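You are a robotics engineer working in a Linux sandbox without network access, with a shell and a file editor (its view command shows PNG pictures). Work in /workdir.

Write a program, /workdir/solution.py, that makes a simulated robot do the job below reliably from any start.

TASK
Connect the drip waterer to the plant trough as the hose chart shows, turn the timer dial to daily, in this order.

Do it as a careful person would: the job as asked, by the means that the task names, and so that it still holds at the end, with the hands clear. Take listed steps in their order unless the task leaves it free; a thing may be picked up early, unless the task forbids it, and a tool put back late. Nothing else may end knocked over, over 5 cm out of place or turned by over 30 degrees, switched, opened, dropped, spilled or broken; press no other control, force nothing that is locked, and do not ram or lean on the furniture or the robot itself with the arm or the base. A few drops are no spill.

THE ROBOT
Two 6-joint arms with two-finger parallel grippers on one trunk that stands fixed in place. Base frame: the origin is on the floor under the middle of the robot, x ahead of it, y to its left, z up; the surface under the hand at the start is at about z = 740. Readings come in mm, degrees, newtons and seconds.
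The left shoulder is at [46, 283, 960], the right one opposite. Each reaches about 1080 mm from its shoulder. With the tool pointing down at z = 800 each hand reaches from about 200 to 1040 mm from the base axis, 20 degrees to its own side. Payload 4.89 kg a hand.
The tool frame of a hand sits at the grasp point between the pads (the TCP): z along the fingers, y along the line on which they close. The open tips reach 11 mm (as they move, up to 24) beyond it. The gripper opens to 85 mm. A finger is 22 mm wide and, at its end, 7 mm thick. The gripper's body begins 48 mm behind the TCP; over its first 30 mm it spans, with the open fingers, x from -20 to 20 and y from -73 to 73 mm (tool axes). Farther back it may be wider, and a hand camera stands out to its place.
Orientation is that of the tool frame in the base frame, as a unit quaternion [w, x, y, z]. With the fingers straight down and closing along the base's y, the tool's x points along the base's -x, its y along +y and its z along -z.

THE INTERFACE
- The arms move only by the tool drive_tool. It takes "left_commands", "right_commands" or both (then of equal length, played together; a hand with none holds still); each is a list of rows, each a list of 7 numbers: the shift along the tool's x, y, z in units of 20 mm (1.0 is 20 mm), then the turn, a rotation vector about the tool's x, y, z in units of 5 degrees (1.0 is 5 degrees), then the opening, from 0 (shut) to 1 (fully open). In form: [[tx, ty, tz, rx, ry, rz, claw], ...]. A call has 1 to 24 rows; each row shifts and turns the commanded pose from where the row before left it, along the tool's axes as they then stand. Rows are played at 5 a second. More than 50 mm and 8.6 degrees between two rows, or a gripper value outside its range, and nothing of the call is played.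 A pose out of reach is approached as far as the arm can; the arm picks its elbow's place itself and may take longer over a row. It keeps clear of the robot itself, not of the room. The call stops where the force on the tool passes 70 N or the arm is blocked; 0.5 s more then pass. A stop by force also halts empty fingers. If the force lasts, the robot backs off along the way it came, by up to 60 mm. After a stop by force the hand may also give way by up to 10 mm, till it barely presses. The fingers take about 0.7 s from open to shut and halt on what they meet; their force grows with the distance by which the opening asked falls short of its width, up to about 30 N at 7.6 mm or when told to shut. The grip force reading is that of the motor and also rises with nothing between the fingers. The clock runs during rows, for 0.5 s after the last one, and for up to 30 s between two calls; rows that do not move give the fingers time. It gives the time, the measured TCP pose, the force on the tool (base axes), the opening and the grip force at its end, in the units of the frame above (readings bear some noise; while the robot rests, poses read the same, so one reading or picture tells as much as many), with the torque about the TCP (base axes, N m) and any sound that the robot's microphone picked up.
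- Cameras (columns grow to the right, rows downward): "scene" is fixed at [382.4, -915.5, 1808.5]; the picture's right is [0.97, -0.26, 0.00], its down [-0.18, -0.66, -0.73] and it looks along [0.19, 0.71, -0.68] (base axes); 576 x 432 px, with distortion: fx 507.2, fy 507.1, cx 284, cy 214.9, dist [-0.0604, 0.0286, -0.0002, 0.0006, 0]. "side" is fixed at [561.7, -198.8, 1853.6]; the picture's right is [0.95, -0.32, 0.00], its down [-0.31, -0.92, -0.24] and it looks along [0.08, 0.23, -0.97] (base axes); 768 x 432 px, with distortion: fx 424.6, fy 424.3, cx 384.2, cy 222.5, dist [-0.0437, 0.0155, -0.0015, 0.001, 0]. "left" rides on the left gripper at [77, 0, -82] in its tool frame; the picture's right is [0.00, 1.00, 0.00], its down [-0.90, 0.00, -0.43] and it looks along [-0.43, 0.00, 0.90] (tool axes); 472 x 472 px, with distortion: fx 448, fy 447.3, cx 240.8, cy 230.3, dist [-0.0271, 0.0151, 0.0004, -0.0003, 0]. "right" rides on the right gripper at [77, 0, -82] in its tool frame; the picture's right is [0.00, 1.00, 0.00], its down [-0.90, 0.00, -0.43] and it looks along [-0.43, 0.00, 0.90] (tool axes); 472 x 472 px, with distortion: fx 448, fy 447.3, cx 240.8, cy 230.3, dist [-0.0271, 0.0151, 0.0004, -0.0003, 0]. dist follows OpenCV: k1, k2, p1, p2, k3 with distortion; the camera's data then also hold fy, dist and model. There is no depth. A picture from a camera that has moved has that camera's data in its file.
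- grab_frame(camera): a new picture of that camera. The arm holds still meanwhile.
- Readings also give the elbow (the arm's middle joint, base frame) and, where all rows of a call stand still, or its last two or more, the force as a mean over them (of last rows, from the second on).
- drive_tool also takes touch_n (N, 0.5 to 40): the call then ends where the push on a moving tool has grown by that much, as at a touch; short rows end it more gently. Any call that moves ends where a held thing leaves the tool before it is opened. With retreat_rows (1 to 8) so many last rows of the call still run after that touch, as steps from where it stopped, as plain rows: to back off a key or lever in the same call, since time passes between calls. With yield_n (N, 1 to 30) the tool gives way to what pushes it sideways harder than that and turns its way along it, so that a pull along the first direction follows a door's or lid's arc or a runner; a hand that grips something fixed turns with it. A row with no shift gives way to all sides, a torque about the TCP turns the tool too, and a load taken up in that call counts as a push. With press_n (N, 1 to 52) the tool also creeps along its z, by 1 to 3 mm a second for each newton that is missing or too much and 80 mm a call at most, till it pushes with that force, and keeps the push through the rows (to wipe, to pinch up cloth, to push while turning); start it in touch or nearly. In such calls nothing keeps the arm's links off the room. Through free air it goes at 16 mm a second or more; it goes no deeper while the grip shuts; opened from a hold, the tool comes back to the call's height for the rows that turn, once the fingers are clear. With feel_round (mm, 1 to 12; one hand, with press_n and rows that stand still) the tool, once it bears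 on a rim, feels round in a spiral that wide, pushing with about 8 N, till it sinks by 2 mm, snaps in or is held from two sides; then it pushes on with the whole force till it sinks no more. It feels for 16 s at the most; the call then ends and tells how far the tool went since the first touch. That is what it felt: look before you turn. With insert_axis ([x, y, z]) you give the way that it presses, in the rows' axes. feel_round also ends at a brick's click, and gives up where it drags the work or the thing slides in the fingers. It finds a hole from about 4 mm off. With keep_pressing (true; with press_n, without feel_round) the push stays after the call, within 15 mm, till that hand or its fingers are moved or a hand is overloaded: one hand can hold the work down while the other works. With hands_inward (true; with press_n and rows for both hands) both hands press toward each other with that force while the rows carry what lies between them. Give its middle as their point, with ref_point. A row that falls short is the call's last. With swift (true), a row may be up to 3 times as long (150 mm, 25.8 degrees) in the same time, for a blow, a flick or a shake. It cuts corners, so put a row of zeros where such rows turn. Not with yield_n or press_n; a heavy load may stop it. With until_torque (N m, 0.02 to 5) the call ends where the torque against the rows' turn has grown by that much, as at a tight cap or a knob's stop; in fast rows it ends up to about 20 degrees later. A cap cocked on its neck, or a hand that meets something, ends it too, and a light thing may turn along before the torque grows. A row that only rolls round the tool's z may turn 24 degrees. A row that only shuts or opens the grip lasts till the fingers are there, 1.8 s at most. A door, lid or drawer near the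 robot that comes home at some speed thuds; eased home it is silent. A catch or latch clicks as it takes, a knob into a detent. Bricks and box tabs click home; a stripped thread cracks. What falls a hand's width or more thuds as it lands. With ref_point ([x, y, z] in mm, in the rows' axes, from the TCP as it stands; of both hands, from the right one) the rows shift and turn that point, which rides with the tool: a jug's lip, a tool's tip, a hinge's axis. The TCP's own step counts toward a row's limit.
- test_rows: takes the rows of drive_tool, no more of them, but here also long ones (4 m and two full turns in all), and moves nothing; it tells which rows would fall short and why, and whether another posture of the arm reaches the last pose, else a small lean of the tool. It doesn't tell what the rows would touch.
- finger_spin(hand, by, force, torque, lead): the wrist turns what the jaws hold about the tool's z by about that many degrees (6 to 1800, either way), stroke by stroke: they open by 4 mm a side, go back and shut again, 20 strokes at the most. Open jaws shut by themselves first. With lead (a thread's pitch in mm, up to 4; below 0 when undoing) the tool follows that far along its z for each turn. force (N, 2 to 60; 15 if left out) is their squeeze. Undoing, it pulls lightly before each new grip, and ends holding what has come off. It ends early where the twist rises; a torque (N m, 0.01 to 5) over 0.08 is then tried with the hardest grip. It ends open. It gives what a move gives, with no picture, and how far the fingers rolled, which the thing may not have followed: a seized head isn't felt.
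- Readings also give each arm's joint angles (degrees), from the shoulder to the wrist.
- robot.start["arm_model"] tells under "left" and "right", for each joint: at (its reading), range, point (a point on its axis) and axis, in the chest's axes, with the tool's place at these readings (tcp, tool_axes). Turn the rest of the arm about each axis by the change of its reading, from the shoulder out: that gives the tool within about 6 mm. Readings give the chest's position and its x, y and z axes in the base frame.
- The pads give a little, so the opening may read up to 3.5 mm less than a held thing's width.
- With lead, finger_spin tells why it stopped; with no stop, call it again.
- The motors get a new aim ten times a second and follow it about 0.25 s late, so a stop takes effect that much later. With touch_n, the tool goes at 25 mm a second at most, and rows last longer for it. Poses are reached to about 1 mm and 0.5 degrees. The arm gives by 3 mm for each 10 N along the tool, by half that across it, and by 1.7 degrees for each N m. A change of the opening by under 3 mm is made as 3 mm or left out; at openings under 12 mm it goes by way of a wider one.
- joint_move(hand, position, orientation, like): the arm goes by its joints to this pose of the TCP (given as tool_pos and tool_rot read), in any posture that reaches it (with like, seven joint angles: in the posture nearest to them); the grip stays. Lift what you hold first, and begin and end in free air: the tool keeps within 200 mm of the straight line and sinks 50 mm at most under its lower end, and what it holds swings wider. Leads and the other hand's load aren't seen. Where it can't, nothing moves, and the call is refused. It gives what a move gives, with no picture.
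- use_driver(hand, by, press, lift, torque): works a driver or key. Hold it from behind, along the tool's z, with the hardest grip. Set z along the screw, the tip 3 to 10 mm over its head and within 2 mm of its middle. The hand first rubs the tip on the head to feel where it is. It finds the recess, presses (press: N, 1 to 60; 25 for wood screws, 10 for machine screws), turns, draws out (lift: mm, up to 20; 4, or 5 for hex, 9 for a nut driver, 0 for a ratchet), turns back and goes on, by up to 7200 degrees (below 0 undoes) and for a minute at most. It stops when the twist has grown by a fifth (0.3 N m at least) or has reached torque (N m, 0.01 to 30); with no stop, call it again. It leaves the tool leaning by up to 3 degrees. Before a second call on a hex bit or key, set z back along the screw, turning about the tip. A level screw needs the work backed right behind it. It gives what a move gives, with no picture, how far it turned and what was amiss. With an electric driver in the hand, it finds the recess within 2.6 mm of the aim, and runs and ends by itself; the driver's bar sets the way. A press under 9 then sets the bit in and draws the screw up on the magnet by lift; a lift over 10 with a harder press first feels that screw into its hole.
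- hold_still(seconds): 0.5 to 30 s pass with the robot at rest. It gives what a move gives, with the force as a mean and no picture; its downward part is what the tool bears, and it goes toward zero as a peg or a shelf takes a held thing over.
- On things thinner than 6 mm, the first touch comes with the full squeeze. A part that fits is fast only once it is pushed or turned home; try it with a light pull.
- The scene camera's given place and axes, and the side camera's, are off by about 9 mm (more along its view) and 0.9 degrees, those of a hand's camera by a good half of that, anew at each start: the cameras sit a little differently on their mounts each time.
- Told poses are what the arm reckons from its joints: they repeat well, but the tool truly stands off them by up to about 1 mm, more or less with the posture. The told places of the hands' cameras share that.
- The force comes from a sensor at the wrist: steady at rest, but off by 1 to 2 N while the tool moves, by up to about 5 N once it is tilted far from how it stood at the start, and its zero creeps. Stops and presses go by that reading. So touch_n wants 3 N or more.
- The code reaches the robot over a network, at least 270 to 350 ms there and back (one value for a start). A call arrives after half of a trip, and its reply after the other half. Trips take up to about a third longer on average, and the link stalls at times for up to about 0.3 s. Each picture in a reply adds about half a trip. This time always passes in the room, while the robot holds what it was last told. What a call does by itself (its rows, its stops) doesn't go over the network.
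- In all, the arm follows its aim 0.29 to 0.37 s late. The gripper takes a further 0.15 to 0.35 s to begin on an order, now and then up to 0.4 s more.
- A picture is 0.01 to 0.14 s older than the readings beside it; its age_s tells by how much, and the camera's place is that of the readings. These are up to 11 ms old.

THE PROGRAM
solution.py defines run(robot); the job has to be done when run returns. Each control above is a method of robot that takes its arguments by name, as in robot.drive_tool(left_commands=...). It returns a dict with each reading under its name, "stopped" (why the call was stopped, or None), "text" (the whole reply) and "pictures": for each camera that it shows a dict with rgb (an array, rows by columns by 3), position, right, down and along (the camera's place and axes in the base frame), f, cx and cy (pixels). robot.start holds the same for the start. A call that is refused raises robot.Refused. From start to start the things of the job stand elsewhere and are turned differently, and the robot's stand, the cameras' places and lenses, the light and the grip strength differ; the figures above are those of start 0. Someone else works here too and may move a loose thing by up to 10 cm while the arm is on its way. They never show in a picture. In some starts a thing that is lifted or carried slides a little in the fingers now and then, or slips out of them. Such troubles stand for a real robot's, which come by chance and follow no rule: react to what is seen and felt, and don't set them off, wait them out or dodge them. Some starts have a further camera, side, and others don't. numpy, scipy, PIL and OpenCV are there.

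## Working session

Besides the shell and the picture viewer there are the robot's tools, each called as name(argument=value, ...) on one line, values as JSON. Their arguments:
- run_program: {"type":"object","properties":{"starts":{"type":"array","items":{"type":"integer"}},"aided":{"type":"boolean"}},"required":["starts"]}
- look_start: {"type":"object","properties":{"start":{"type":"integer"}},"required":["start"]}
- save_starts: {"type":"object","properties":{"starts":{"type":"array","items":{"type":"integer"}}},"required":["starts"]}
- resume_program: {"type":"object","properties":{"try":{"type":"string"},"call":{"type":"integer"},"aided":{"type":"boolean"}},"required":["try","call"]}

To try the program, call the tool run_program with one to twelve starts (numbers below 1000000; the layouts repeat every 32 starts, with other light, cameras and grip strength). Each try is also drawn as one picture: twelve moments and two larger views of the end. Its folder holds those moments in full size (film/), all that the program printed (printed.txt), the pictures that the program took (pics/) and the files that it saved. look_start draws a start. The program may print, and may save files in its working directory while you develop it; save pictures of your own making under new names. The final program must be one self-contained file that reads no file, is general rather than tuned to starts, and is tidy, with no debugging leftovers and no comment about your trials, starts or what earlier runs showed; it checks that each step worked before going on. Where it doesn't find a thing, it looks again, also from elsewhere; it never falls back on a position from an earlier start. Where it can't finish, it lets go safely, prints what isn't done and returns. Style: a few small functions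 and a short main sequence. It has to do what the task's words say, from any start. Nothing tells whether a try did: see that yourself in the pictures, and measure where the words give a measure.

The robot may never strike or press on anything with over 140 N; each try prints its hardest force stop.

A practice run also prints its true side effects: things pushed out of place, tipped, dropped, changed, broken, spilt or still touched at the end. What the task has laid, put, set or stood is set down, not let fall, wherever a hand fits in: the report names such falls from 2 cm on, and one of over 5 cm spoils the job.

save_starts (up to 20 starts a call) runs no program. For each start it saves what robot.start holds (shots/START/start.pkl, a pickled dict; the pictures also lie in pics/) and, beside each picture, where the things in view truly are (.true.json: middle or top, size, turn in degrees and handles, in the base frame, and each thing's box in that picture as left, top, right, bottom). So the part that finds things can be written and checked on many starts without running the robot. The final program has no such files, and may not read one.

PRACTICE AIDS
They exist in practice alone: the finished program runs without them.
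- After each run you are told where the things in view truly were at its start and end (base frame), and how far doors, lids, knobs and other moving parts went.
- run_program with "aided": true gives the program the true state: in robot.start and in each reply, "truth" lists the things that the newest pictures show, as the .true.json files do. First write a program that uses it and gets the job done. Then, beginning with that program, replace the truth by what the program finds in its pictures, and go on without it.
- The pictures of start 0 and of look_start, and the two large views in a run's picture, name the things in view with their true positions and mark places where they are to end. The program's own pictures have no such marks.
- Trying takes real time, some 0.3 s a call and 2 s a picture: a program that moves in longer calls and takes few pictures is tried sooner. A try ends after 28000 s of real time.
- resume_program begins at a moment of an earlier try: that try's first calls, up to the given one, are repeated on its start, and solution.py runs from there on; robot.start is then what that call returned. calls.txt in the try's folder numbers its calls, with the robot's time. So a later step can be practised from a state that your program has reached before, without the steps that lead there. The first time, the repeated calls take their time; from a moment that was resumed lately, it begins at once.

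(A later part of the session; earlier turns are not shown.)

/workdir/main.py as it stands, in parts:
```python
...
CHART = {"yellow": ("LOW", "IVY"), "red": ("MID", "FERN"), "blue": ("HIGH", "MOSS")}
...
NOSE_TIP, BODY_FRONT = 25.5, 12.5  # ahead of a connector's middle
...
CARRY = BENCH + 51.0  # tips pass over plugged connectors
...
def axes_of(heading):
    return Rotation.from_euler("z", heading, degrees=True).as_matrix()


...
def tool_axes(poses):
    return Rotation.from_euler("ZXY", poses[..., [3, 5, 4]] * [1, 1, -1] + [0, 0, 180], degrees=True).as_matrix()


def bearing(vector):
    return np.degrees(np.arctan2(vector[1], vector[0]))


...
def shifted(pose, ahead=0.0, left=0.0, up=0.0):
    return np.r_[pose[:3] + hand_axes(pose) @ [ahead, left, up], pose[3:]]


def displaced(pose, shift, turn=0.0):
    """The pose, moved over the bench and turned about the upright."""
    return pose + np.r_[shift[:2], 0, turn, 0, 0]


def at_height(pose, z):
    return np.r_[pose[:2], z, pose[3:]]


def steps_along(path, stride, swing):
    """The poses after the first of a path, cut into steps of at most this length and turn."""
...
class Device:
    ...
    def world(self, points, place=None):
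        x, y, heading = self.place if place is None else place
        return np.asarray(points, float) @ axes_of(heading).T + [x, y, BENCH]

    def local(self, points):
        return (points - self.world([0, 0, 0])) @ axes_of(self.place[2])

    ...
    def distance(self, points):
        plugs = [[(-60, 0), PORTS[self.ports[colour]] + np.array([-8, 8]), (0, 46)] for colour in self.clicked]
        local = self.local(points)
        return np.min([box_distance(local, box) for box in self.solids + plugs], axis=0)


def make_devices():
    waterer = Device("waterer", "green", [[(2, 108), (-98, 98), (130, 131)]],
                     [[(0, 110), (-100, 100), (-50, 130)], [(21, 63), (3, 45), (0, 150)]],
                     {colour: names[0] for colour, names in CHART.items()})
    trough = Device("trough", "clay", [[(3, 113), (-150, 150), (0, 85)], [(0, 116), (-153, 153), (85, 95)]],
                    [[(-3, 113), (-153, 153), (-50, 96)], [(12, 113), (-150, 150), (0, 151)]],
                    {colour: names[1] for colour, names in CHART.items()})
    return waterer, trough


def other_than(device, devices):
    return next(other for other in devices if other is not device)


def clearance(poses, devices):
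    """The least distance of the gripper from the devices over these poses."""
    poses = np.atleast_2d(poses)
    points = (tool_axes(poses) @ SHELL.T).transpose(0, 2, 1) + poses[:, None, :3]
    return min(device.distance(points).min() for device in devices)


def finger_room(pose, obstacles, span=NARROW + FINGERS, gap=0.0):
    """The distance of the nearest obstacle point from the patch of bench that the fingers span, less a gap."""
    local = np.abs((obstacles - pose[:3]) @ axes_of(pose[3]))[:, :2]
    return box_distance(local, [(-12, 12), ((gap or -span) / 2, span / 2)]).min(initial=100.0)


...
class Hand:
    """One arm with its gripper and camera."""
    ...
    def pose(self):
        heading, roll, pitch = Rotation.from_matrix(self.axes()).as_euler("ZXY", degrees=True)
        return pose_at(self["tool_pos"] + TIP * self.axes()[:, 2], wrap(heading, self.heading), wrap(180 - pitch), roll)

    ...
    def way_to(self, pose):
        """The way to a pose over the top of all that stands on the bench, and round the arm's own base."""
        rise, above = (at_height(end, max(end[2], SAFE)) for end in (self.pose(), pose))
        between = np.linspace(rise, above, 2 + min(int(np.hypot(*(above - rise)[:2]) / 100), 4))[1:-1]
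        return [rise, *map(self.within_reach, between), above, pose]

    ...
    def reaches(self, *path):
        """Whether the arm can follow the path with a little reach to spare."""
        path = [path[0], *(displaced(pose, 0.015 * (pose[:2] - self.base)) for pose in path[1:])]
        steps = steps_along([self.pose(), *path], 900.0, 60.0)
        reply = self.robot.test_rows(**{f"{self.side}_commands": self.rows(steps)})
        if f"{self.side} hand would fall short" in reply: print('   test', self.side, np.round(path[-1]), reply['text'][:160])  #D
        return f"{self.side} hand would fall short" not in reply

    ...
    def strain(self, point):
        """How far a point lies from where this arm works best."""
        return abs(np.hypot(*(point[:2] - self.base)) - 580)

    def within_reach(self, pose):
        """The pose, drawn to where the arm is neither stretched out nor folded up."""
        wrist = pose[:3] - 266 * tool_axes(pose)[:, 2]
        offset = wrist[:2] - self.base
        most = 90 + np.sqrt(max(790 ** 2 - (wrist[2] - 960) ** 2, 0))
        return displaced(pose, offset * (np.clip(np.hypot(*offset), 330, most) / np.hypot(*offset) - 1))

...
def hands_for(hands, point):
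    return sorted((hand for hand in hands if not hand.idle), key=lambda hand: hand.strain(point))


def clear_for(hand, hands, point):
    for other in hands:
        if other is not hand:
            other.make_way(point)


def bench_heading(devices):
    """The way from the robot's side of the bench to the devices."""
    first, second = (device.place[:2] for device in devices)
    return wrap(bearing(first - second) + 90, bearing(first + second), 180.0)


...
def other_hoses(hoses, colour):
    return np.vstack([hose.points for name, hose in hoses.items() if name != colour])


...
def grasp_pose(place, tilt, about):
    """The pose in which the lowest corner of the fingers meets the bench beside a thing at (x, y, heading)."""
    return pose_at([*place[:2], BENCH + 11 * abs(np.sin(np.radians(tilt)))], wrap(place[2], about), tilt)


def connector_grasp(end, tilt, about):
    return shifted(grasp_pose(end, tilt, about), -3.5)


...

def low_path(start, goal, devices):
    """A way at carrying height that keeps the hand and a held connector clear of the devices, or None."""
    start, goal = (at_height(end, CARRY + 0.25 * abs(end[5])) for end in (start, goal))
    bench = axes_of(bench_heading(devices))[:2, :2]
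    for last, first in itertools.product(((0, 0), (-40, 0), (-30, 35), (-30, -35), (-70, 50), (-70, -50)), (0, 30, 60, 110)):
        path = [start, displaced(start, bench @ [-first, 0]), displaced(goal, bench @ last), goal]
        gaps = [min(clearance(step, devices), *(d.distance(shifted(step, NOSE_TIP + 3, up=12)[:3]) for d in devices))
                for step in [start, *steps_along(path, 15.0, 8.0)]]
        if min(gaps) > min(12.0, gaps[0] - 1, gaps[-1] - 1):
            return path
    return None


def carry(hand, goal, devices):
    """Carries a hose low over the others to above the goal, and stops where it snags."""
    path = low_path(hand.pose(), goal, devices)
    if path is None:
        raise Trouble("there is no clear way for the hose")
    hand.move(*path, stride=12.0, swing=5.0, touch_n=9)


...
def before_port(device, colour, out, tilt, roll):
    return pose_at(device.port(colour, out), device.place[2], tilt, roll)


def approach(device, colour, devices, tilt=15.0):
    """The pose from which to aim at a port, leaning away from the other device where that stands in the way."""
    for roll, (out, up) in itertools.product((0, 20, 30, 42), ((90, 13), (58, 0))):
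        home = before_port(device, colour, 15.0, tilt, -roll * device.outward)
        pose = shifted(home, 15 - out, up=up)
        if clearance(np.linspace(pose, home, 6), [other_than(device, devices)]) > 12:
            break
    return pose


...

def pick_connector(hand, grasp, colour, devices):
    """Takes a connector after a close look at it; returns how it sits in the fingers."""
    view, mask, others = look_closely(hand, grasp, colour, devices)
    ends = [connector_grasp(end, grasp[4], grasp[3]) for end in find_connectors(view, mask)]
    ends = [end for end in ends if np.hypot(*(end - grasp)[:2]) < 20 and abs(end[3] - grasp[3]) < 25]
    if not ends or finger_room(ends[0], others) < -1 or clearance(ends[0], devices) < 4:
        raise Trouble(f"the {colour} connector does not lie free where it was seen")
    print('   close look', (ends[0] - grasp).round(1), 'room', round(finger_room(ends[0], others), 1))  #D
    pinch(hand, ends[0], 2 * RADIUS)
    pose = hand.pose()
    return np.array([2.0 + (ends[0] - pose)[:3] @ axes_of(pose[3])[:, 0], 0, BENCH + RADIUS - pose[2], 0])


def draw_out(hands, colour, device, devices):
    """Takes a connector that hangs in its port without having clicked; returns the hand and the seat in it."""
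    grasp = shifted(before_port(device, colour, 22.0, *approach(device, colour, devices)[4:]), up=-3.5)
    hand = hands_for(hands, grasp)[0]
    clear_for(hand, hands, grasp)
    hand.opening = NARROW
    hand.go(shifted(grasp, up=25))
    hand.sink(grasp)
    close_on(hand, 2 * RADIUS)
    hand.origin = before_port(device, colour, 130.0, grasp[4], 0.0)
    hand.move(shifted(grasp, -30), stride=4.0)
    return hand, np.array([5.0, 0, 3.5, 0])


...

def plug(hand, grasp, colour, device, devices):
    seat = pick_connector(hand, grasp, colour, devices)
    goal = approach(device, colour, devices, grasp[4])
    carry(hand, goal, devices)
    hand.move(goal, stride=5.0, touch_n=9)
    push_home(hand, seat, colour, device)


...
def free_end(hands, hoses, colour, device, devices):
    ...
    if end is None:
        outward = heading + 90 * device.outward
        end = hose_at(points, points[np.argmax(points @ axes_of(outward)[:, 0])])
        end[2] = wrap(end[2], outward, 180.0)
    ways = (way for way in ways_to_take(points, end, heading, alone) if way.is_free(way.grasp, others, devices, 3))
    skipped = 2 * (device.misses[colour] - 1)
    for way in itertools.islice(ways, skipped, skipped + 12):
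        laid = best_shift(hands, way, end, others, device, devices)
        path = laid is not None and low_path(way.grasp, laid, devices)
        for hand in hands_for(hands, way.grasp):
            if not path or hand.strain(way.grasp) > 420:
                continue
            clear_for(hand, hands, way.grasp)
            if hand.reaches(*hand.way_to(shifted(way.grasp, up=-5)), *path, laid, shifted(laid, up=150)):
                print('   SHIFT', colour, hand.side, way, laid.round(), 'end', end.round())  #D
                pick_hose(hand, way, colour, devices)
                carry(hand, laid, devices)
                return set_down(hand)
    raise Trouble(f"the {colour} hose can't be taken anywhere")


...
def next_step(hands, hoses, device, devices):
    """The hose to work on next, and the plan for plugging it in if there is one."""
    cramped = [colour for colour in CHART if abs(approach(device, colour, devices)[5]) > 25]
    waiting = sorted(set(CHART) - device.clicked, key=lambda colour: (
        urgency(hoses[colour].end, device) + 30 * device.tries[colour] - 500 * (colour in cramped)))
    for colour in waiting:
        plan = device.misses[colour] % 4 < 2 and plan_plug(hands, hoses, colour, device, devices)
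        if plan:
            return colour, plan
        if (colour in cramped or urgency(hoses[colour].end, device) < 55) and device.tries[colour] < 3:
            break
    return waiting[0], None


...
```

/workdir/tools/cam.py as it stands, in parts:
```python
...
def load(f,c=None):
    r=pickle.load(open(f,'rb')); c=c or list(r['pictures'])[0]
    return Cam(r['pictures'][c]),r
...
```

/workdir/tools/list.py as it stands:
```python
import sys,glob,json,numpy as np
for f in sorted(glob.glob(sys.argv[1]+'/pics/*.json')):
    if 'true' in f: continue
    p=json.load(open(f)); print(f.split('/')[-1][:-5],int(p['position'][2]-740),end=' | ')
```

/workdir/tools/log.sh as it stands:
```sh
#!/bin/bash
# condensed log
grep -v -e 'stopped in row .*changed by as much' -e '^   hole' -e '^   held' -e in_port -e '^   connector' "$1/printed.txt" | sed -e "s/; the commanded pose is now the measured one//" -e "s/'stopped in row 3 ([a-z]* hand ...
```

```bash
cd /workdir && python3 - <<'EOF'
s=open('main.py').read()
def rep(a,b,n=1):
    global s
    assert s.count(a)==n,(a,s.count(a))
    s=s.replace(a,b)
def between(a,b): return s[s.index(a):s.index(b)]
rep(between('def approach(','def pick_connector('),'''def approaches(device, colour, devices):
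    """Poses from which to aim at a port, the plainest first. They lean away where the other device stands close."""
    poses, lacks = [], []
    for roll, tilt, (out, up) in itertools.product((0, 20, 30, 42), (15, 25, 9), ((90, 13), (58, 0))):
        poses.append(shifted(before_port(device, colour, out, tilt, -roll * device.outward), up=up))
        home = shifted(poses[-1], out - 17, up=-up - 3.5)
        beside = clearance(np.linspace(poses[-1], home, 6), [other_than(device, devices)])
        lacks.append(max(12 - beside, 3 * (3 - clearance(home, [device])), 0))
    return [pose for pose, lack in zip(poses, lacks) if lack < min(lacks) + 1][:8]


def plan_plug(hands, hoses, colour, device, devices):
    """The hand, grasp and approach with which this hose's loose end can be plugged in as it lies, or None."""
    end = hoses[colour].end
    if end is None:
        return None
    for hand, goal in itertools.product(hands_for(hands, (end + device.place) / 2), approaches(device, colour, devices)):
        grasp = connector_grasp(end, goal[4], device.place[2])
        room, gap = finger_room(grasp, other_hoses(hoses, colour)), clearance(grasp, devices)
        if hand is hands_for(hands, (end + device.place) / 2)[0] and np.all(goal == approaches(device, colour, devices)[0]): print('   plan', colour, hand.side, grasp.round(), 'room', round(room, 1), 'gap', round(gap, 1))  #D
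        path = room > 1 and gap > 8 and hand.strain(grasp) < 450 and low_path(hand, grasp, goal, devices)
        if path:
            clear_for(hand, hands, grasp)
            home = before_port(device, colour, -5.0, *goal[4:])
            if hand.reaches(*hand.way_to(shifted(grasp, 10, up=-5)), *path, home, shifted(home, -40, up=150)):
                print('   PLUG', colour, hand.side, 'goal', device.local(goal[:3]).round(), goal[4:])  #D
                return hand, grasp, goal
    return None


''')
rep("*approach(device, colour, devices)[4:])","*approaches(device, colour, devices)[0][4:])")
rep('''def plug(hand, grasp, colour, device, devices):
    seat = pick_connector(hand, grasp, colour, devices)
    goal = approach(device, colour, devices, grasp[4])
''','''def plug(hand, grasp, goal, colour, device, devices):
    seat = pick_connector(hand, grasp, colour, devices)
''')
rep("abs(approach(device, colour, devices)[5]) > 25","abs(approaches(device, colour, devices)[0][5]) > 25")
rep(between('def low_path(','def carry('),'''def low_path(hand, start, goal, devices):
    """A way at carrying height that keeps the hand and a held connector clear of the devices, or None."""
    def gap(pose):
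        nose = shifted(pose, NOSE_TIP + 3, up=12)[:3]
        return min(clearance(pose, devices), *(device.distance(nose) for device in devices))

    start, goal = (at_height(end, CARRY + 0.25 * abs(end[5])) for end in (start, goal))
    least = min(12.0, gap(start) - 1, gap(goal) - 1)
    bench = axes_of(bench_heading(devices))[:2, :2]
    lasts = (0, 0), (-40, 0), (-30, 35), (-30, -35), (-70, 50), (-70, -50)
    for last, first in itertools.product(lasts, (0, -30, 30, -60, -110)):
        path = [start, displaced(start, bench @ [first, 0]), displaced(goal, bench @ last), goal]
        if all(not hand.folded(step) and gap(step) > least for step in steps_along(path, 15.0, 8.0)):
            return path
    return None


''')
rep("path = low_path(hand.pose(), goal, devices)","path = low_path(hand, hand.pose(), goal, devices)")
rep('''        path = laid is not None and low_path(way.grasp, laid, devices)
        for hand in hands_for(hands, way.grasp):
            if not path or hand.strain(way.grasp) > 420:
                continue
''','''        for hand in hands_for(hands, way.grasp):
            path = laid is not None and hand.strain(way.grasp) < 420 and low_path(hand, way.grasp, laid, devices)
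            if not path:
                continue
''')
rep('''    def within_reach(self, pose):
        """The pose, drawn to where the arm is neither stretched out nor folded up."""
        wrist = pose[:3] - 266 * tool_axes(pose)[:, 2]
''','''    def folded(self, pose):
        """Whether, low over the bench, the wrist would come too near to the robot's body."""
        return np.hypot(*(wrist_of(pose)[:2] - self.base)) < 280

    def within_reach(self, pose):
        """The pose, drawn to where the arm is neither stretched out nor folded up."""
        wrist = wrist_of(pose)
''')
rep('''def bearing(vector):''','''def wrist_of(pose):
    return pose[:3] - 266 * tool_axes(pose)[:, 2]


def bearing(vector):''')
open('main.py','w').write(s)
EOF
cat > /tmp/sq2.py <<'EOF'
import sys,pickle,time; sys.path[:0]=['.']
from main import *
P=pickle.load(open('tools/places.pkl','rb'))
P[29]=[np.array([534.04,-174.79,30.93]),np.array([475.44,-444.24,-3.53])]
P[8]=[np.array([585.1,-233.4,29.2]),np.array([518.9,-505.3,4.5])]
hand=Hand.__new__(Hand); hand.base=np.array([60.,-420])
for s,(a,b) in P.items():
    devs=w,t=make_devices(); w.place,t.place=a,b; t.outward=-1
    line=''
    for d in devs:
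        for c in CHART:
            A=approaches(d,c,devs)
            if s==0 and c=='blue': print([(round(p[4]),round(p[5]),round(-d.local(p[:3])[0]),round(clearance(shifted(before_port(d,c,17,*p[4:]),up=-3.5),[d]),1)) for p in A])
            for k,p in enumerate(A):
                g=grasp_pose(np.r_[d.world([-130,170*d.outward,0])[:2],d.place[2]+80*d.outward],p[4],d.place[2])
                t0=time.time(); path=low_path(hand,g,p,devs); dt=time.time()-t0
                if path: break
            out=-d.local(p[:3])[0]
            if p[5] or out<80 or k or not path:
                home=shifted(before_port(d,c,17,*p[4:]),up=-3.5)
                line+=f" {d.ports[c]} {k}/{len(A)} tilt {p[4]:.0f} roll {p[5]:.0f} out {out:.0f} clr {clearance(np.linspace(p,home,6),[other_than(d,devs)]):.0f} own {clearance(home,[d]):.0f} path {None if path is None else (int(np.hypot(*(path[1]-path[0])[:2])),int(np.hypot(*(path[3]-path[2])[:2])))} {dt:.1f}s;"
    if line: print(s,line)
EOF
python3 /tmp/sq2.py
```

```text
[(25, 0, 90, np.float64(7.0)), (25, 0, 58, np.float64(7.0)), (15, -20, 90, np.float64(6.4)), (15, -20, 58, np.float64(6.4)), (25, -20, 90, np.float64(7.0)), (25, -20, 58, np.float64(7.0)), (9, -20, 90, np.float64(5.9)), (9, -20, 58, np.float64(5.9))]
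[(15, 0, 90, np.float64(3.4)), (15, 0, 58, np.float64(3.4)), (25, 0, 90, np.float64(4.0)), (25, 0, 58, np.float64(4.0)), (15, 20, 90, np.float64(2.9)), (15, 20, 58, np.float64(2.9)), (25, 20, 90, np.float64(4.0)), (25, 20, 58, np.float64(4.0))]
1  HIGH 0/8 tilt 15 roll -20 out 90 clr 23 own 6 path (0, 0) 0.0s;
2  HIGH 0/8 tilt 15 roll -20 out 90 clr 24 own 6 path (0, 0) 0.0s;
3  HIGH 0/8 tilt 15 roll -20 out 90 clr 31 own 6 path (0, 0) 0.0s; FERN 1/8 tilt 15 roll 0 out 58 clr 66 own 3 path (0, 0) 0.0s;
8  MID 0/8 tilt 15 roll 0 out 58 clr 13 own 6 path (0, 0) 0.0s; HIGH 0/1 tilt 25 roll -42 out 58 clr 5 own 7 path (0, 0) 0.0s;
13  HIGH 1/8 tilt 15 roll 0 out 58 clr 60 own 6 path (0, 0) 0.0s;
15  FERN 0/8 tilt 15 roll 20 out 90 clr 29 own 3 path (0, 0) 0.0s;
16  HIGH 0/2 tilt 25 roll -42 out 90 clr 2 own 7 path (0, 0) 0.0s;
19  HIGH 0/8 tilt 15 roll -20 out 90 clr 21 own 6 path (0, 0) 0.0s;
22  HIGH 0/8 tilt 15 roll -20 out 90 clr 30 own 6 path (0, 0) 0.0s;
23  FERN 0/8 tilt 15 roll 20 out 90 clr 41 own 3 path (0, 0) 0.0s;
25  HIGH 0/8 tilt 15 roll -20 out 90 clr 18 own 6 path (0, 0) 0.0s;
26  MID 1/8 tilt 15 roll 0 out 58 clr 91 own 6 path (0, 0) 0.0s; HIGH 1/8 tilt 15 roll 0 out 58 clr 66 own 6 path (29, 0) 0.0s; FERN 0/8 tilt 15 roll 20 out 90 clr 21 own 3 path (0, 0) 0.0s;
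28  HIGH 0/8 tilt 15 roll -20 out 90 clr 17 own 6 path (0, 0) 0.0s;
29  HIGH 0/1 tilt 25 roll -42 out 58 clr 5 own 7 path (0, 0) 0.0s; IVY 1/8 tilt 15 roll 0 out 58 clr 251 own 3 path (0, 0) 0.0s; FERN 1/8 tilt 15 roll 0 out 58 clr 118 own 3 path (30, 0) 0.0s; MOSS 1/8 tilt 15 roll 0 out 58 clr 176 own 3 path (30, 0) 0.0s;
31  FERN 0/8 tilt 15 roll 20 out 90 clr 38 own 3 path (0, 0) 0.0s;
```

```bash
cd /workdir && python3 - <<'EOF'
s=open('main.py').read()
a="[[(-3, 113), (-153, 153), (-50, 96)], [(12, 113), (-150, 150), (0, 151)]],"
assert a in s
s=s.replace(a,"[[(-3, 113), (-153, 153), (-50, 96)], [(12, 113), (-150, 150), (0, 140)],\n                     [(28, 113), (-150, 150), (0, 151)]],")
open('main.py','w').write(s)
EOF
python3 /tmp/sq2.py | sed -n 2p; cp main.py solution.py
```

```text
[(15, 0, 90, np.float64(3.4)), (15, 0, 58, np.float64(3.4)), (25, 0, 90, np.float64(4.0)), (25, 0, 58, np.float64(4.0)), (9, 0, 90, np.float64(3.1)), (9, 0, 58, np.float64(3.1)), (15, 20, 90, np.float64(3.0)), (15, 20, 58, np.float64(3.0))]
```

run_program(starts=[29,3,16,25])

```text
start 29: the program ran to its end; ended at 607 s after 258 calls; force stops 0; side effects: none; picture: runs/018_start29/film.png
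truly, at the start (base frame, mm): yellow hose middle [284.0, -380.0, 745.0]; yellow connector middle [358.0, -102.0, 747.0], turned -17.0 degrees; yellow connector middle [248.0, -665.0, 747.0], turned -126.0 degrees; red hose middle [309.0, -344.0, 744.0]; red connector middle [276.0, -59.0, 747.0], turned -2.0 degrees; red connector middle [324.0, -631.0, 747.0], turned -10.0 degrees; blue hose middle [437.0, -394.0, 744.0]; blue connector middle [447.0, -105.0, 747.0], turned -8.0 degrees; blue connector middle [427.0, -682.0, 747.0], turned -11.0 degrees; timer dial middle [558.0, -133.0, 879.0], turned to 0.0 degrees (shut 0.0, open 180.0); drip waterer middle [581.0, -147.0, 805.0], turned -59.0 degrees; plant trough middle [530.0, -448.0, 815.0], turned -94.0 degrees
truly, at the end (base frame, mm): yellow hose middle [363.0, -343.0, 764.0]; yellow connector middle [493.0, -128.0, 778.0], turned -168.0 degrees; yellow connector middle [458.0, -539.0, 778.0], turned 91.0 degrees; red hose middle [357.0, -275.0, 759.0]; red connector middle [525.0, -181.0, 778.0], turned -80.0 degrees; red connector middle [470.0, -349.0, 778.0], turned -69.0 degrees; blue hose middle [373.0, -354.0, 757.0]; blue connector middle [557.0, -234.0, 778.0], turned 122.0 degrees; blue connector middle [464.0, -444.0, 778.0], turned 87.0 degrees; timer dial middle [558.0, -133.0, 879.0], turned to 89.9 degrees (shut 0.0, open 180.0); drip waterer middle [582.0, -147.0, 805.0], turned -59.0 degrees; hose chart middle [796.0, -350.0, 873.0], turned -90.0 degrees; plant trough middle [530.0, -448.0, 815.0], turned -94.0 degrees
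truly, parts that move: timer dial turns from 0 (shut) to 180 (open) degrees: 0 at the start, 0 to 89.9 on the way, 89.9 at the end; kit box lid flap turns from 90 (shut) to 0 (open) degrees: 0 at the start, 0 to 0 on the way, 0 at the end; kit box left lid wing turns from 90 (shut) to 0 (open) degrees: 0 at the start, 0 to 0 on the way, 0 at the end; kit box lid turns from 90 (shut) to 0 (open) degrees: 0 at the start, 0 to 0 on the way, 0 at the end; kit box right lid wing turns from 90 (shut) to 0 (open) degrees: 0 at the start, 0 to 0 on the way, 0 at the end; kit box back wall turns from 90 (shut) to 0 (open) degrees: -0 at the start, -0 to -0 on the way, -0 at the end
uld fall short: row 4, 5, 6, 7, 8, 9, 10, 11, 12, 13, 14 (row 4: the arm would meet the other arm; short by 34.0 mm and 2.0 degrees; no clear postur
   test left [ 437. -602.  919.   -4.   15.   20.] left hand would fall short: row 4, 5, 6, 7, 8, 9, 10, 11, 12, 13, 14 (row 4: the arm would meet the other arm; short by 34.0 mm and 2.0 degrees; no clear postur
   SHIFT yellow right Way(grasp=array([ 227.83, -566.44,  744.65,   77.22,   25.  ,    0.  ]), along=0, skew=0, opening=np.float64(25.0), high=False, bundled=False) [ 337. -590.  745.   77.   25.    0.] end [ 228. -566.   77.]
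   close hose [-2.8 -2.7  0.   0.   0.   0. ] 13.0 100.0 177.6
   pinch: touched -0.1
   held width 15.2
SURVEY trough {'red', 'blue'} 517.0
   locate trough [ 475.5 -443.1   -3.6    1.5] moved [ 0.   0.2 -0. ] 1.0 454
   in_port yellow True 0.0
   in_port red True 0.88
   in_port blue True 0.87
   connector [ 333.3 -606.1  -79.9] 1.0 0.94
   plan yellow right [ 333. -603.  743.  -80.   15.    0.] room 100.0 gap 65.4
   PLUG yellow right goal [-58. -95.  38.] [15. -0.]
   connector [ 331.5 -607.6  -80.8] 0.99 0.96
   close look [-1.7 -1.5  0.  -0.8  0.   0. ] room 100.0
   pinch: touched 0.5
   held width 15.2
   held yellow expected [2.3 0.  2.1 0. ] seat [ 2.5  0.1  2.2 -1.7] 0.96 0.32 0.96
   hole IVY 0.98 0.19 [-1.2  0. ]
   held yellow expected [2.5 0.  2.2 0. ] seat [ 2.8 -0.3  2.1  0.9] 1.03 0.36 0.95
   hole IVY 0.97 0.22 [0.  0.4]
   PUSH yellow trough 0 19 tilt [15.8  0.1] went 15.4 snap [15.4 -0.5  0.2] [-18.6  -0.2   3.1]
SURVEY trough {'red', 'yellow', 'blue'} 562.7
   locate trough [ 475.7 -443.3   -3.6    1.4] moved [0.1 1.4 0. ] 1.0 429
   in_port yellow True 0.89
   in_port red True 0.9
   in_port blue True 0.86
SURVEY waterer {'red', 'yellow', 'blue'} 566.0
   locate waterer [ 534.4 -172.9   31.5   -2.3] moved [ 0.1 -0.1 -0. ] 1.0 490
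   in_port yellow True 0.95
   in_port red True 0.94
   in_port blue True 0.95
   locate waterer [ 534.2 -172.4   31.3   -2. ] moved [-0.1  0.6 -0.2] 1.0 981
   dial [10.32 -0.5   0.  ] (2.7824506759643555, 15.335535049438477) -0.7729222250214889
   held width 12.0
       597.5 right [ 560.  -131.   877.8   31.6    0.3   -0.1] [ 4.3 -1.7  0.6] ['heard: click']
   turned [ 4.3 -1.7  0.6] [ 0.03 -0.23  0.01]
   locate waterer [ 534.2 -172.7   31.5   -1.9] moved [-0.  -0.3  0.2] 1.0 968
   dial [11.56 -0.88  0.  ] (14.929377555847168, 3.3515396118164062) 89.46811908122368
Done: the three hoses are connected and the timer is at daily.

start 3: the program ran to its end; ended at 747 s after 320 calls; force stops 0; side effects: none; picture: runs/018_start3/film.png
truly, at the start (base frame, mm): yellow hose middle [402.0, -383.0, 746.0]; yellow connector middle [318.0, -107.0, 748.0], turned 109.0 degrees; yellow connector middle [469.0, -664.0, 747.0], turned -4.0 degrees; red hose middle [333.0, -304.0, 744.0]; red connector middle [360.0, -17.0, 747.0], turned -13.0 degrees; red connector middle [314.0, -592.0, 747.0], turned -15.0 degrees; blue hose middle [406.0, -340.0, 744.0]; blue connector middle [419.0, -52.0, 747.0], turned -7.0 degrees; blue connector middle [394.0, -627.0, 747.0], turned -8.0 degrees; timer dial middle [533.0, -140.0, 879.0], turned to 0.0 degrees (shut 0.0, open 180.0); drip waterer middle [552.0, -160.0, 805.0], turned -74.0 degrees; plant trough middle [580.0, -460.0, 815.0], turned -81.0 degrees
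truly, at the end (base frame, mm): yellow hose middle [407.0, -356.0, 768.0]; yellow connector middle [471.0, -119.0, 778.0], turned -57.0 degrees; yellow connector middle [529.0, -565.0, 778.0], turned -36.0 degrees; red hose middle [353.0, -302.0, 758.0]; red connector middle [488.0, -178.0, 778.0], turned -123.0 degrees; red connector middle [499.0, -378.0, 778.0], turned -114.0 degrees; blue hose middle [373.0, -385.0, 756.0]; blue connector middle [505.0, -238.0, 778.0], turned -98.0 degrees; blue connector middle [514.0, -471.0, 778.0], turned -15.0 degrees; timer dial middle [533.0, -140.0, 879.0], turned to 88.6 degrees (shut 0.0, open 180.0); drip waterer middle [552.0, -160.0, 805.0], turned -74.0 degrees; hose chart middle [786.0, -331.0, 873.0], turned -93.0 degrees; plant trough middle [580.0, -460.0, 815.0], turned -81.0 degrees
truly, parts that move: timer dial turns from 0 (shut) to 180 (open) degrees: 0 at the start, 0 to 88.6 on the way, 88.6 at the end; kit box lid flap turns from 90 (shut) to 0 (open) degrees: 0 at the start, 0 to 0 on the way, 0 at the end; kit box lid turns from 90 (shut) to 0 (open) degrees: 0 at the start, 0 to 0 on the way, 0 at the end; kit box left lid wing turns from 90 (shut) to 0 (open) degrees: 0 at the start, 0 to 0 on the way, 0 at the end; kit box right lid wing turns from 90 (shut) to 0 (open) degrees: 0 at the start, 0 to 0 on the way, 0 at the end
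eft hand would fall short: row 5, 6, 7, 8, 9, 10, 11, 12, 13, 14 (row 5: the arm would meet the other arm; short by 161.0 mm and 15.0 degrees; no clear posture
   test left [ 520. -635.  919.    9.   15.   20.] left hand would fall short: row 5, 6, 7, 8, 9, 10, 11, 12, 13, 14 (row 5: the arm would meet the other arm; short by 161.0 mm and 15.0 degrees; no clear posture
   SHIFT yellow right Way(grasp=array([ 288.16, -560.71,  744.65,   87.84,   25.  ,    0.  ]), along=0, skew=0, opening=np.float64(25.0), high=False, bundled=False) [ 384. -552.  745.  103.   25.    0.] end [ 288. -561.  -92.]
   close hose [-0.8 -0.8  0.   0.   0.   0. ] 0.0 68.4 152.6
   pinch: touched -0.3
   held width 15.7
SURVEY trough {'blue', 'red'} 646.6
   locate trough [ 524.4 -469.9    9.3    0.7] moved [ 0.3 -0.4  0. ] 1.0 445
   in_port yellow True 0.0
   in_port red True 0.93
   in_port blue True 0.85
   connector [ 389.4 -557.9  -69. ] 1.0 0.99
   plan yellow right [ 388. -555.  743.  -69.   15.    0.] room 44.3 gap 42.4
   PLUG yellow right goal [-90. -95.  51.] [15. -0.]
   connector [ 387.6 -556.5  -69.1] 0.95 0.96
   close look [-1.8  1.5  0.  -0.1  0.   0. ] room 38.7
   pinch: touched -0.2
   held width 14.7
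   held yellow expected [2.4 0.  3.6 0. ] seat [ 2.8 -1.4  3.5 -2.7] 0.97 0.31 0.91
   hole IVY 0.99 0.22 [-0.8 -0.4]
   held yellow expected [2.6 0.  3.6 0. ] seat [ 2.2 -1.1  3.4 -0.3] 0.98 0.33 0.91
   hole IVY 0.99 0.24 [ 0.  -0.4]
   PUSH yellow trough 0 19 tilt [18.3  0.1] went 17.1 snap [17.1 -0.1 -0.8] [-13.4  -1.2   1.1]
SURVEY trough {'blue', 'red', 'yellow'} 695.8
   locate trough [ 524.6 -469.9    9.4   -0.1] moved [1.4 0.9 0. ] 1.0 425
   in_port yellow True 0.94
   in_port red True 0.92
   in_port blue True 0.88
SURVEY waterer {'blue', 'red', 'yellow'} 699.2
   locate waterer [ 498.3 -174.2   15.5   -2.4] moved [-0.3 -0.3 -0. ] 1.0 623
   in_port yellow True 0.9
   in_port red True 0.88
   in_port blue True 0.89
   locate waterer [ 498.3 -175.5   15.7   -1.2] moved [ 0.  -1.4  0.2] 1.0 982
   dial [10.64 -1.01  0.  ] (3.091012954711914, 14.81766128540039) -2.8261174424537217
   held width 12.5
       736.8 right [ 532.5 -140.4  877.5   17.2   -0.    -0.1] [3.3 2.  0.9] ['heard: click']
   turned [3.3 2.  0.9] [-0.01  0.21  0.  ]
   locate waterer [ 498.  -175.4   15.7   -1.3] moved [-0.3  0.2  0. ] 1.0 984
   dial [11.59 -0.71  0.  ] (15.272510528564453, 2.763369083404541) 88.6252778957604
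Done: the three hoses are connected and the timer is at daily.

start 16: the program ran to its end; ended at 455 s after 204 calls; force stops 0; side effects: none; picture: runs/018_start16/film.png
truly, at the start (base frame, mm): yellow hose middle [472.0, 35.0, 744.0]; yellow connector middle [437.0, 321.0, 747.0], turned 1.0 degrees; yellow connector middle [507.0, -251.0, 747.0], turned 0.0 degrees; red hose middle [389.0, 26.0, 744.0]; red connector middle [392.0, 315.0, 747.0], turned -5.0 degrees; red connector middle [385.0, -262.0, 747.0], turned -8.0 degrees; blue hose middle [568.0, -33.0, 744.0]; blue connector middle [548.0, 254.0, 747.0], turned -2.0 degrees; blue connector middle [590.0, -321.0, 747.0], turned -5.0 degrees; timer dial middle [715.0, 163.0, 879.0], turned to 0.0 degrees (shut 0.0, open 180.0); drip waterer middle [735.0, 145.0, 805.0], turned -71.0 degrees
truly, at the end (base frame, mm): yellow hose middle [543.0, -34.0, 757.0]; yellow connector middle [652.0, 182.0, 778.0], turned -110.0 degrees; yellow connector middle [655.0, -236.0, 778.0], turned 45.0 degrees; red hose middle [527.0, 36.0, 760.0]; red connector middle [672.0, 123.0, 778.0], turned -123.0 degrees; red connector middle [671.0, -47.0, 778.0], turned 98.0 degrees; blue hose middle [535.0, -51.0, 758.0]; blue connector middle [692.0, 65.0, 778.0], turned 109.0 degrees; blue connector middle [663.0, -142.0, 778.0], turned 82.0 degrees; timer dial middle [715.0, 163.0, 879.0], turned to 90.6 degrees (shut 0.0, open 180.0); drip waterer middle [735.0, 145.0, 805.0], turned -71.0 degrees; hose chart middle [938.0, -55.0, 873.0], turned -92.0 degrees; plant trough middle [729.0, -148.0, 815.0], turned -95.0 degrees
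truly, parts that move: timer dial turns from 0 (shut) to 180 (open) degrees: 0 at the start, 0 to 90.6 on the way, 90.6 at the end; kit box lid flap turns from 90 (shut) to 0 (open) degrees: 0 at the start, 0 to 0 on the way, 0 at the end; kit box right lid wing turns from 90 (shut) to 0 (open) degrees: 0 at the start, 0 to 0 on the way, 0 at the end; kit box lid turns from 90 (shut) to 0 (open) degrees: 0 at the start, 0 to 0 on the way, 0 at the end; kit box left lid wing turns from 90 (shut) to 0 (open) degrees: 0 at the start, 0 to 0 on the way, 0 at the end
.0
   in_port blue True 0.87
   connector [ 551.5 -299.6  -60.9] 1.0 0.98
   connector [ 376.  -306.8  -91.5] 1.0 0.92
   plan yellow right [ 550. -297.  743.  -61.   15.    0.] room 100.0 gap 58.2
   PLUG yellow right goal [-90. -95.  51.] [15. -0.]
   connector [ 550.4 -299.4  -61.5] 1.0 0.97
   close look [-1.   0.2  0.  -0.6  0.   0. ] room 100.0
   pinch: touched 0.2
   held width 14.8
   held yellow expected [2.2 0.  2.6 0. ] seat [ 2.5 -0.9  2.6  0.7] 0.98 0.28 0.93
   hole IVY 0.98 0.24 [-0.8  0. ]
   held yellow expected [2.5 0.  2.6 0. ] seat [ 2.1 -1.2  2.4 -0.4] 1.04 0.31 0.92
   hole IVY 0.99 0.32 [ 0.  -0.4]
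   PUSH yellow trough 0 19 tilt [14.8 -0.2] went 15.2 snap [15.2  0.1 -0.1] [-15.5   0.7   2.3]
SURVEY trough {'blue', 'yellow'} 354.9
   locate trough [ 674.9 -143.4   -4.8    1.3] moved [0.5 0.7 0. ] 1.0 432
   in_port yellow True 0.91
   in_port red True 0.0
   in_port blue True 0.88
   connector [ 376.  -306.7  -91.6] 1.0 0.92
   plan red right [ 376. -303.  743.  -92.   15.    0.] room 100.0 gap 168.4
   PLUG red right goal [-90.  95.  51.] [15. -0.]
   connector [ 375.6 -305.6  -90.5] 0.96 0.94
   close look [-0.4  1.1  0.   1.1  0.   0. ] room 100.0
   pinch: touched 0.2
   held width 14.8
   held red expected [1.8 0.  3.4 0. ] seat [ 3.1 -1.1  3.4  0.2] 0.84 0.25 0.89
   hole FERN 0.99 0.24 [-0.8  0.4]
   held red expected [3.1 0.  3.4 0. ] seat [ 3.4 -0.5  3.4  0.3] 0.89 0.28 0.93
   hole FERN 0.98 0.31 [0. 0.]
   PUSH red trough 0 19 tilt [14.5  0.3] went 15.4 snap [15.4  0.6 -0.5] [-15.4   0.8   2.1]
SURVEY trough {'blue', 'yellow', 'red'} 415.5
   locate trough [ 674.9 -143.    -4.9    1.2] moved [-0.6  1.  -0. ] 1.0 410
   in_port yellow True 0.94
   in_port red True 0.92
   in_port blue True 0.85
SURVEY waterer {'blue', 'yellow', 'red'} 418.8
   locate waterer [682.8 127.2  18.5  -2.7] moved [ 0.  -0.2 -0. ] 1.0 603
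   in_port yellow True 0.92
   in_port red True 0.9
   in_port blue True 0.9
   locate waterer [682.5 127.6  18.5  -1.9] moved [-0.4  0.4  0.1] 1.0 915
   dial [10.86 -0.1   0.  ] (2.3619956970214844, 15.152249336242676) 0.2210961079034348
   held width 12.1
       445.4 left [716.2 163.  878.5  18.4   0.4  -0.2] [ 6.6 -2.8 -0.2] ['heard: click']
   turned [ 6.6 -2.8 -0.2] [ 0.09 -0.14  0.02]
   locate waterer [682.2 127.6  18.5  -1.7] moved [-0.2 -0.  -0. ] 1.0 911
   dial [11.58 -0.31  0.  ] (15.018919944763184, 2.9237053394317627) 89.5148343308332
Done: the three hoses are connected and the timer is at daily.

start 25: the program ran to its end; ended at 1405 s after 731 calls; force stops 0; side effects: none; picture: runs/018_start25/film.png
truly, at the start (base frame, mm): yellow hose middle [430.0, -302.0, 744.0]; yellow connector middle [472.0, -16.0, 747.0], turned -19.0 degrees; yellow connector middle [389.0, -587.0, 747.0], turned -16.0 degrees; red hose middle [386.0, -361.0, 744.0]; red connector middle [431.0, -76.0, 747.0], turned -13.0 degrees; red connector middle [342.0, -646.0, 747.0], turned -16.0 degrees; blue hose middle [480.0, -449.0, 744.0]; blue connector middle [481.0, -161.0, 747.0], turned -12.0 degrees; blue connector middle [489.0, -737.0, 747.0], turned -9.0 degrees; timer dial middle [603.0, -207.0, 879.0], turned to 0.0 degrees (shut 0.0, open 180.0)
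truly, at the end (base frame, mm): yellow hose middle [322.0, -255.0, 726.0]; yellow connector middle [546.0, -174.0, 778.0], turned -108.0 degrees; yellow connector middle [197.0, -373.0, 564.0], turned 29.0 degrees; red hose middle [381.0, -310.0, 763.0]; red connector middle [552.0, -235.0, 778.0], turned -118.0 degrees; red connector middle [502.0, -414.0, 778.0], turned 48.0 degrees; blue hose middle [387.0, -403.0, 757.0]; blue connector middle [557.0, -297.0, 778.0], turned 97.0 degrees; blue connector middle [500.0, -509.0, 778.0], turned 91.0 degrees; timer dial middle [603.0, -207.0, 879.0], turned to 0.0 degrees (shut 0.0, open 180.0); plant trough middle [566.0, -511.0, 815.0], turned -91.0 degrees; drip waterer middle [618.0, -229.0, 805.0], turned -85.0 degrees
truly, parts that move: timer dial turns from 0 (shut) to 180 (open) degrees: 0 at the start, 0 to 0 on the way, 0 at the end; kit box lid flap turns from 90 (shut) to 0 (open) degrees: 0 at the start, 0 to 0 on the way, 0 at the end; kit box left lid wing turns from 90 (shut) to 0 (open) degrees: 0 at the start, 0 to 0 on the way, 0 at the end; kit box lid turns from 90 (shut) to 0 (open) degrees: 0 at the start, 0 to 0 on the way, 0 at the end; kit box right lid wing turns from 90 (shut) to 0 (open) degrees: 0 at the start, 0 to 0 on the way, 0 at the end
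, 8, 9, 10, 11, 12, 13 (row 5: the arm would meet the other arm; short by 9.0 mm and 0.0 degrees; no clear posture reache
   test left [ 281. -342.  890. -129.    0.    0.] left hand would fall short: row 5, 6, 7, 8, 9, 10, 11, 12, 13 (row 5: the arm would meet the other arm; short by 11.0 mm and 2.0 degrees; no clear posture reach
   test left [ 281. -342.  895.   51.   25.    0.] left hand would fall short: row 5, 6, 7, 8, 9, 10, 11, 12, 13 (row 5: the arm would meet the other arm; short by 86.0 mm and 4.0 degrees; no clear posture reach
   test left [ 281. -342.  895. -129.   25.    0.] left hand would fall short: row 7, 8, 9, 10, 11, 12, 13 (row 7: the arm would meet the other arm; short by 175.0 mm and 0.0 degrees; another posture of the arm 
   SHIFT yellow right Way(grasp=array([ 246.39, -324.54,  744.65, -129.22,   25.  ,    0.  ]), along=52, skew=0, opening=np.float64(16.4), high=False, bundled=False) [ 278. -331.  745. -129.   25.    0.] end [ 226. -372.  -94.]
   close hose [10.8 13.2  0.   0.   0.   0. ] -73.0 5.7 140.7
Trying again: the yellow hose does not lie free where it was seen.
SURVEY trough {'blue', 'red'} 1362.2
   locate trough [ 509.1 -506.8   -1.3    0.7] moved [-0.3  0.  -0. ] 0.99 431
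   in_port yellow True 0.0
   in_port red True 0.91
   in_port blue True 0.86
   test left [ 304. -300. 1078.  -11.  -15.    0.] left hand would fall short: row 6, 7 (row 6: the arm would meet the other arm; short by 48.0 mm and 1.0 degrees; no clear posture reaches the last pose from her
   connector [ 351.  -164.9   34.8] 0.9 0.0
   connector [ 219.1 -380.  -110.9] 0.71 0.26
   test left [ 280. -342.  895.   51.   25.    0.] left hand would fall short: row 5, 6, 7, 8, 9, 10, 11, 12, 13 (row 5: the arm would meet the other arm; short by 86.0 mm and 4.0 degrees; no clear posture reach
   test left [ 280. -342.  895. -129.   25.    0.] left hand would fall short: row 7, 8, 9, 10, 11, 12, 13 (row 7: the arm would meet the other arm; short by 174.0 mm and 0.0 degrees; another posture of the arm 
   SHIFT yellow right Way(grasp=array([ 245.8 , -324.52,  744.65, -128.71,   25.  ,    0.  ]), along=52, skew=0, opening=np.float64(16.4), high=False, bundled=False) [ 277. -331.  745. -129.   25.    0.] end [ 225. -373.  -96.]
   close hose [11.3 13.2  0.   0.   0.   0. ] -74.0 6.0 141.5
Trying again: the yellow hose does not lie free where it was seen.
Not done: the hoses are not connected and the timer is not set, as the work on the trough did not come off.
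```

```bash
cd /workdir && tools/log.sh runs/018_start25 200 | grep -v -e '^   locate' -e 'pinch:' -e 'test left' -e 'close look' | sed -n 1,62p; python3 tools/list.py runs/018_start25 | cut -c1-1100
```

```text
CALIB left [  -3.29   -6.13   -6.86   -0.03   -0.13   -0.    562.49 -234.93    5.09] was [ 558.3 -225.6    5.4] 12 rms 0.12
CALIB right [  -3.64    1.74    2.81    0.44    0.35   -0.2   509.03 -507.58   -1.24] was [ 504.5 -499.2   -1.1] 11 rms 0.085
SURVEY waterer set() 60.8
   plan blue right [ 478. -164.  743.   88.   15.    0.] room -2.9 gap 10.0
   SHIFT blue right Way(grasp=array([ 479.59, -200.65,  740.  ,  -92.46,    0.  ,    0.  ]), along=40, skew=0, opening=np.float64(16.4), high=False, bundled=False) [ 354. -176.  740.  -92.    0.    0.
   close hose [-0.7  0.8  0.   0.   0.   0. ] 2.0 15.9 9.7
SURVEY waterer set() 103.6
   plan red right [428. -80. 743.  82.  15.   0.] room 9.7 gap 62.2
   PLUG red right goal [-90.  -0.  51.] [15.  0.]
   PUSH red waterer 0 19 tilt [15.4 -0.1] went 16.2 snap [16.2 -0.3  0. ] [-13.4  -2.9   2.9]
SURVEY waterer {'red'} 153.1
   plan yellow right [469. -20. 743.  82.  15.   0.] room 84.5 gap 69.0
   PLUG yellow right goal [-90.  62.  51.] [15.  0.]
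   PUSH yellow waterer 0 19 tilt [15.4  0.1] went 15.7 snap [15.7 -0.1 -0.8] [-14.5  -0.9   3.2]
SURVEY waterer {'yellow', 'red'} 205.5
   plan blue left [ 298. -162.  743.  107.   15.    0.] room 88.2 gap 128.6
   PLUG blue right goal [-90. -58.  50.] [ 15. -20.]
   PUSH blue waterer 0 19 tilt [ 14.2 -20.1] went 16.8 snap [16.8 -1.  -0.4] [-8.6 -2.5 -0.3]
SURVEY waterer {'blue', 'yellow', 'red'} 288.0
SURVEY trough set() 291.2
   plan yellow right [ 404. -619.  743.  -91.   15.    0.] room -3.1 gap 30.6
   SHIFT yellow right Way(grasp=array([ 404.13, -622.93,  740.  ,  -90.79,    0.  ,    0.  ]), along=0, skew=0, opening=22.0, high=True, bundled=False) [ 326. -608.  740.  -91.    0.    0.] end [ 404.
   close hose [ 1.1 -0.   0.   0.   0.   0. ] 2.0 -1.2 29.3
   high: got to 7.6
SURVEY trough set() 333.2
   plan red right [ 401. -688.  743.  -73.   15.    0.] room 48.7 gap 39.7
   PLUG red right goal [-90.  95.  51.] [15. -0.]
   PUSH red trough 0 19 tilt [14.7 -0.3] went 15.5 snap [15.5  0.6 -0.5] [-18.8  -1.9   3. ]
SURVEY trough {'red'} 392.2
   plan blue right [ 518. -739.  743.  -60.   15.    0.] room 100.0 gap 10.9
   PLUG blue right goal [-90.   0.  51.] [ 9. -0.]
   PUSH blue trough 0 19 tilt [8.1 0.1] went 15.7 snap [15.7  0.4  0.2] [-2.2 -0.3  0.1]
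SURVEY trough {'blue', 'red'} 451.3
Trying again: the yellow hose can't be taken anywhere.
SURVEY trough {'blue', 'red'} 489.1
Trying again: the yellow hose can't be taken anywhere.
SURVEY trough {'blue', 'red'} 527.6
   test right [ 255. -344.  895. -117.   25.    0.] right hand would fall short: row 6 (row 6: the arm would meet the robot's body; short by 7.0 mm and 0.0 degrees; another posture of the arm reaches 
Trying again: the yellow hose can't be taken anywhere.
SURVEY trough {'blue', 'red'} 566.5
   test right [ 256. -343.  895. -116.   25.    0.] right hand would fall short: row 6 (row 6: the arm would meet the robot's body; short by 4.0 mm and 0.0 degrees; another posture of the arm reaches 
Trying again: the yellow hose can't be taken anywhere.
SURVEY trough {'blue', 'red'} 605.6
   SHIFT yellow right Way(grasp=array([ 250.09, -373.6 ,  744.65, -116.31,   25.  ,    0.  ]), along=52, skew=0, opening=np.float64(16.4), high=False, bundled=False) [ 258. -334.  745. -116.   25.    
   close hose [ 4.2 13.2  0.   0.   0.   0. ] -28.0 9.4 132.0
Trying again: the yellow hose does not lie free where it was seen.
SURVEY trough {'blue', 'red'} 656.9
   test right [ 256. -343.  895. -117.   25.    0.] right hand would fall short: row 6 (row 6: the arm would meet the robot's body; short by 4.0 mm and 0.0 degrees; another posture of the arm reaches 
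   SHIFT yellow right Way(grasp=array([ 250.69, -372.32,  744.65, -115.95,   25.  ,    0.  ]), along=52, skew=0, opening=np.float64(16.4), high=False, bundled=False) [ 258. -333.  745. -116.   25.    
   close hose [ 3.2 12.3  0.   0.   0.   0. ] -46.0 9.6 132.5
Trying again: the yellow hose does not lie free where it was seen.
SURVEY trough {'blue', 'red'} 708.8
   SHIFT yellow right Way(grasp=array([ 250.23, -373.82,  744.65, -115.68,   25.  ,    0.  ]), along=52, skew=0, opening=np.float64(16.4), high=False, bundled=False) [ 258. -335.  745. -116.   25.    
   close hose [ 3.5 13.6  0.   0.   0.   0. ] -36.0 9.7 133.1
Trying again: the yellow hose does not lie free where it was seen.
SURVEY trough {'blue', 'red'} 758.4
   SHIFT yellow right Way(grasp=array([ 244.83, -384.47,  744.65, -117.42,   25.  ,    0.  ]), along=40, skew=0, opening=np.float64(16.4), high=False, bundled=False) [ 252. -345.  745. -117.   25.    
   close hose [ 8.6 23.5  0.   0.   0.   0. ] -14.0 10.4 131.3
Trying again: the yellow hose does not lie free where it was seen.
SURVEY trough {'blue', 'red'} 798.9
   SHIFT yellow right Way(grasp=array([ 250.35, -373.31,  744.65, -116.04,   25.  ,    0.  ]), along=52, skew=0, opening=np.float64(16.4), high=False, bundled=False) [ 258. -334.  745. -116.   25.    
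   close hose [ 3.7 13.1  0.   0.   0.   0. ] -36.0 9.7 132.5
000_left 547 | 000_right 508 | 000_scene 814 | 000_side 1476 | 005_right 458 | 008_right 457 | 014_left 359 | 017_left 267 | 021_left 267 | 026_left 153 | 031_right 356 | 035_right 266 | 038_right 266 | 044_right 152 | 047_right 459 | 054_right 164 | 069_right 457 | 074_right 144 | 083_right 132 | 085_right 115 | 093_right 458 | 097_right 458 | 103_right 143 | 112_right 131 | 114_right 114 | 123_right 459 | 127_right 458 | 133_left 460 | 146_right 144 | 156_right 126 | 158_right 110 | 166_right 459 | 169_right 456 | 172_right 458 | 177_right 164 | 188_right 458 | 192_right 458 | 196_right 143 | 205_right 131 | 208_right 115 | 215_right 459 | 218_right 458 | 223_right 153 | 232_right 142 | 234_right 124 | 242_right 458 | 245_right 458 | 250_right 457 | 269_right 458 | 272_right 458 | 278_right 458 | 297_right 458 | 300_right 458 | 305_right 457 | 325_right 459 | 328_right 458 | 333_right 459 | 353_right 457 | 356_right 458 | 362_right 455 | 379_right 127 | 385_right 459 | 388_right 458 | 393_right 458 | 410_right 127 | 415_right 458 | 418_right 458 | 423_right 457 | 437_right 127 | 44
```

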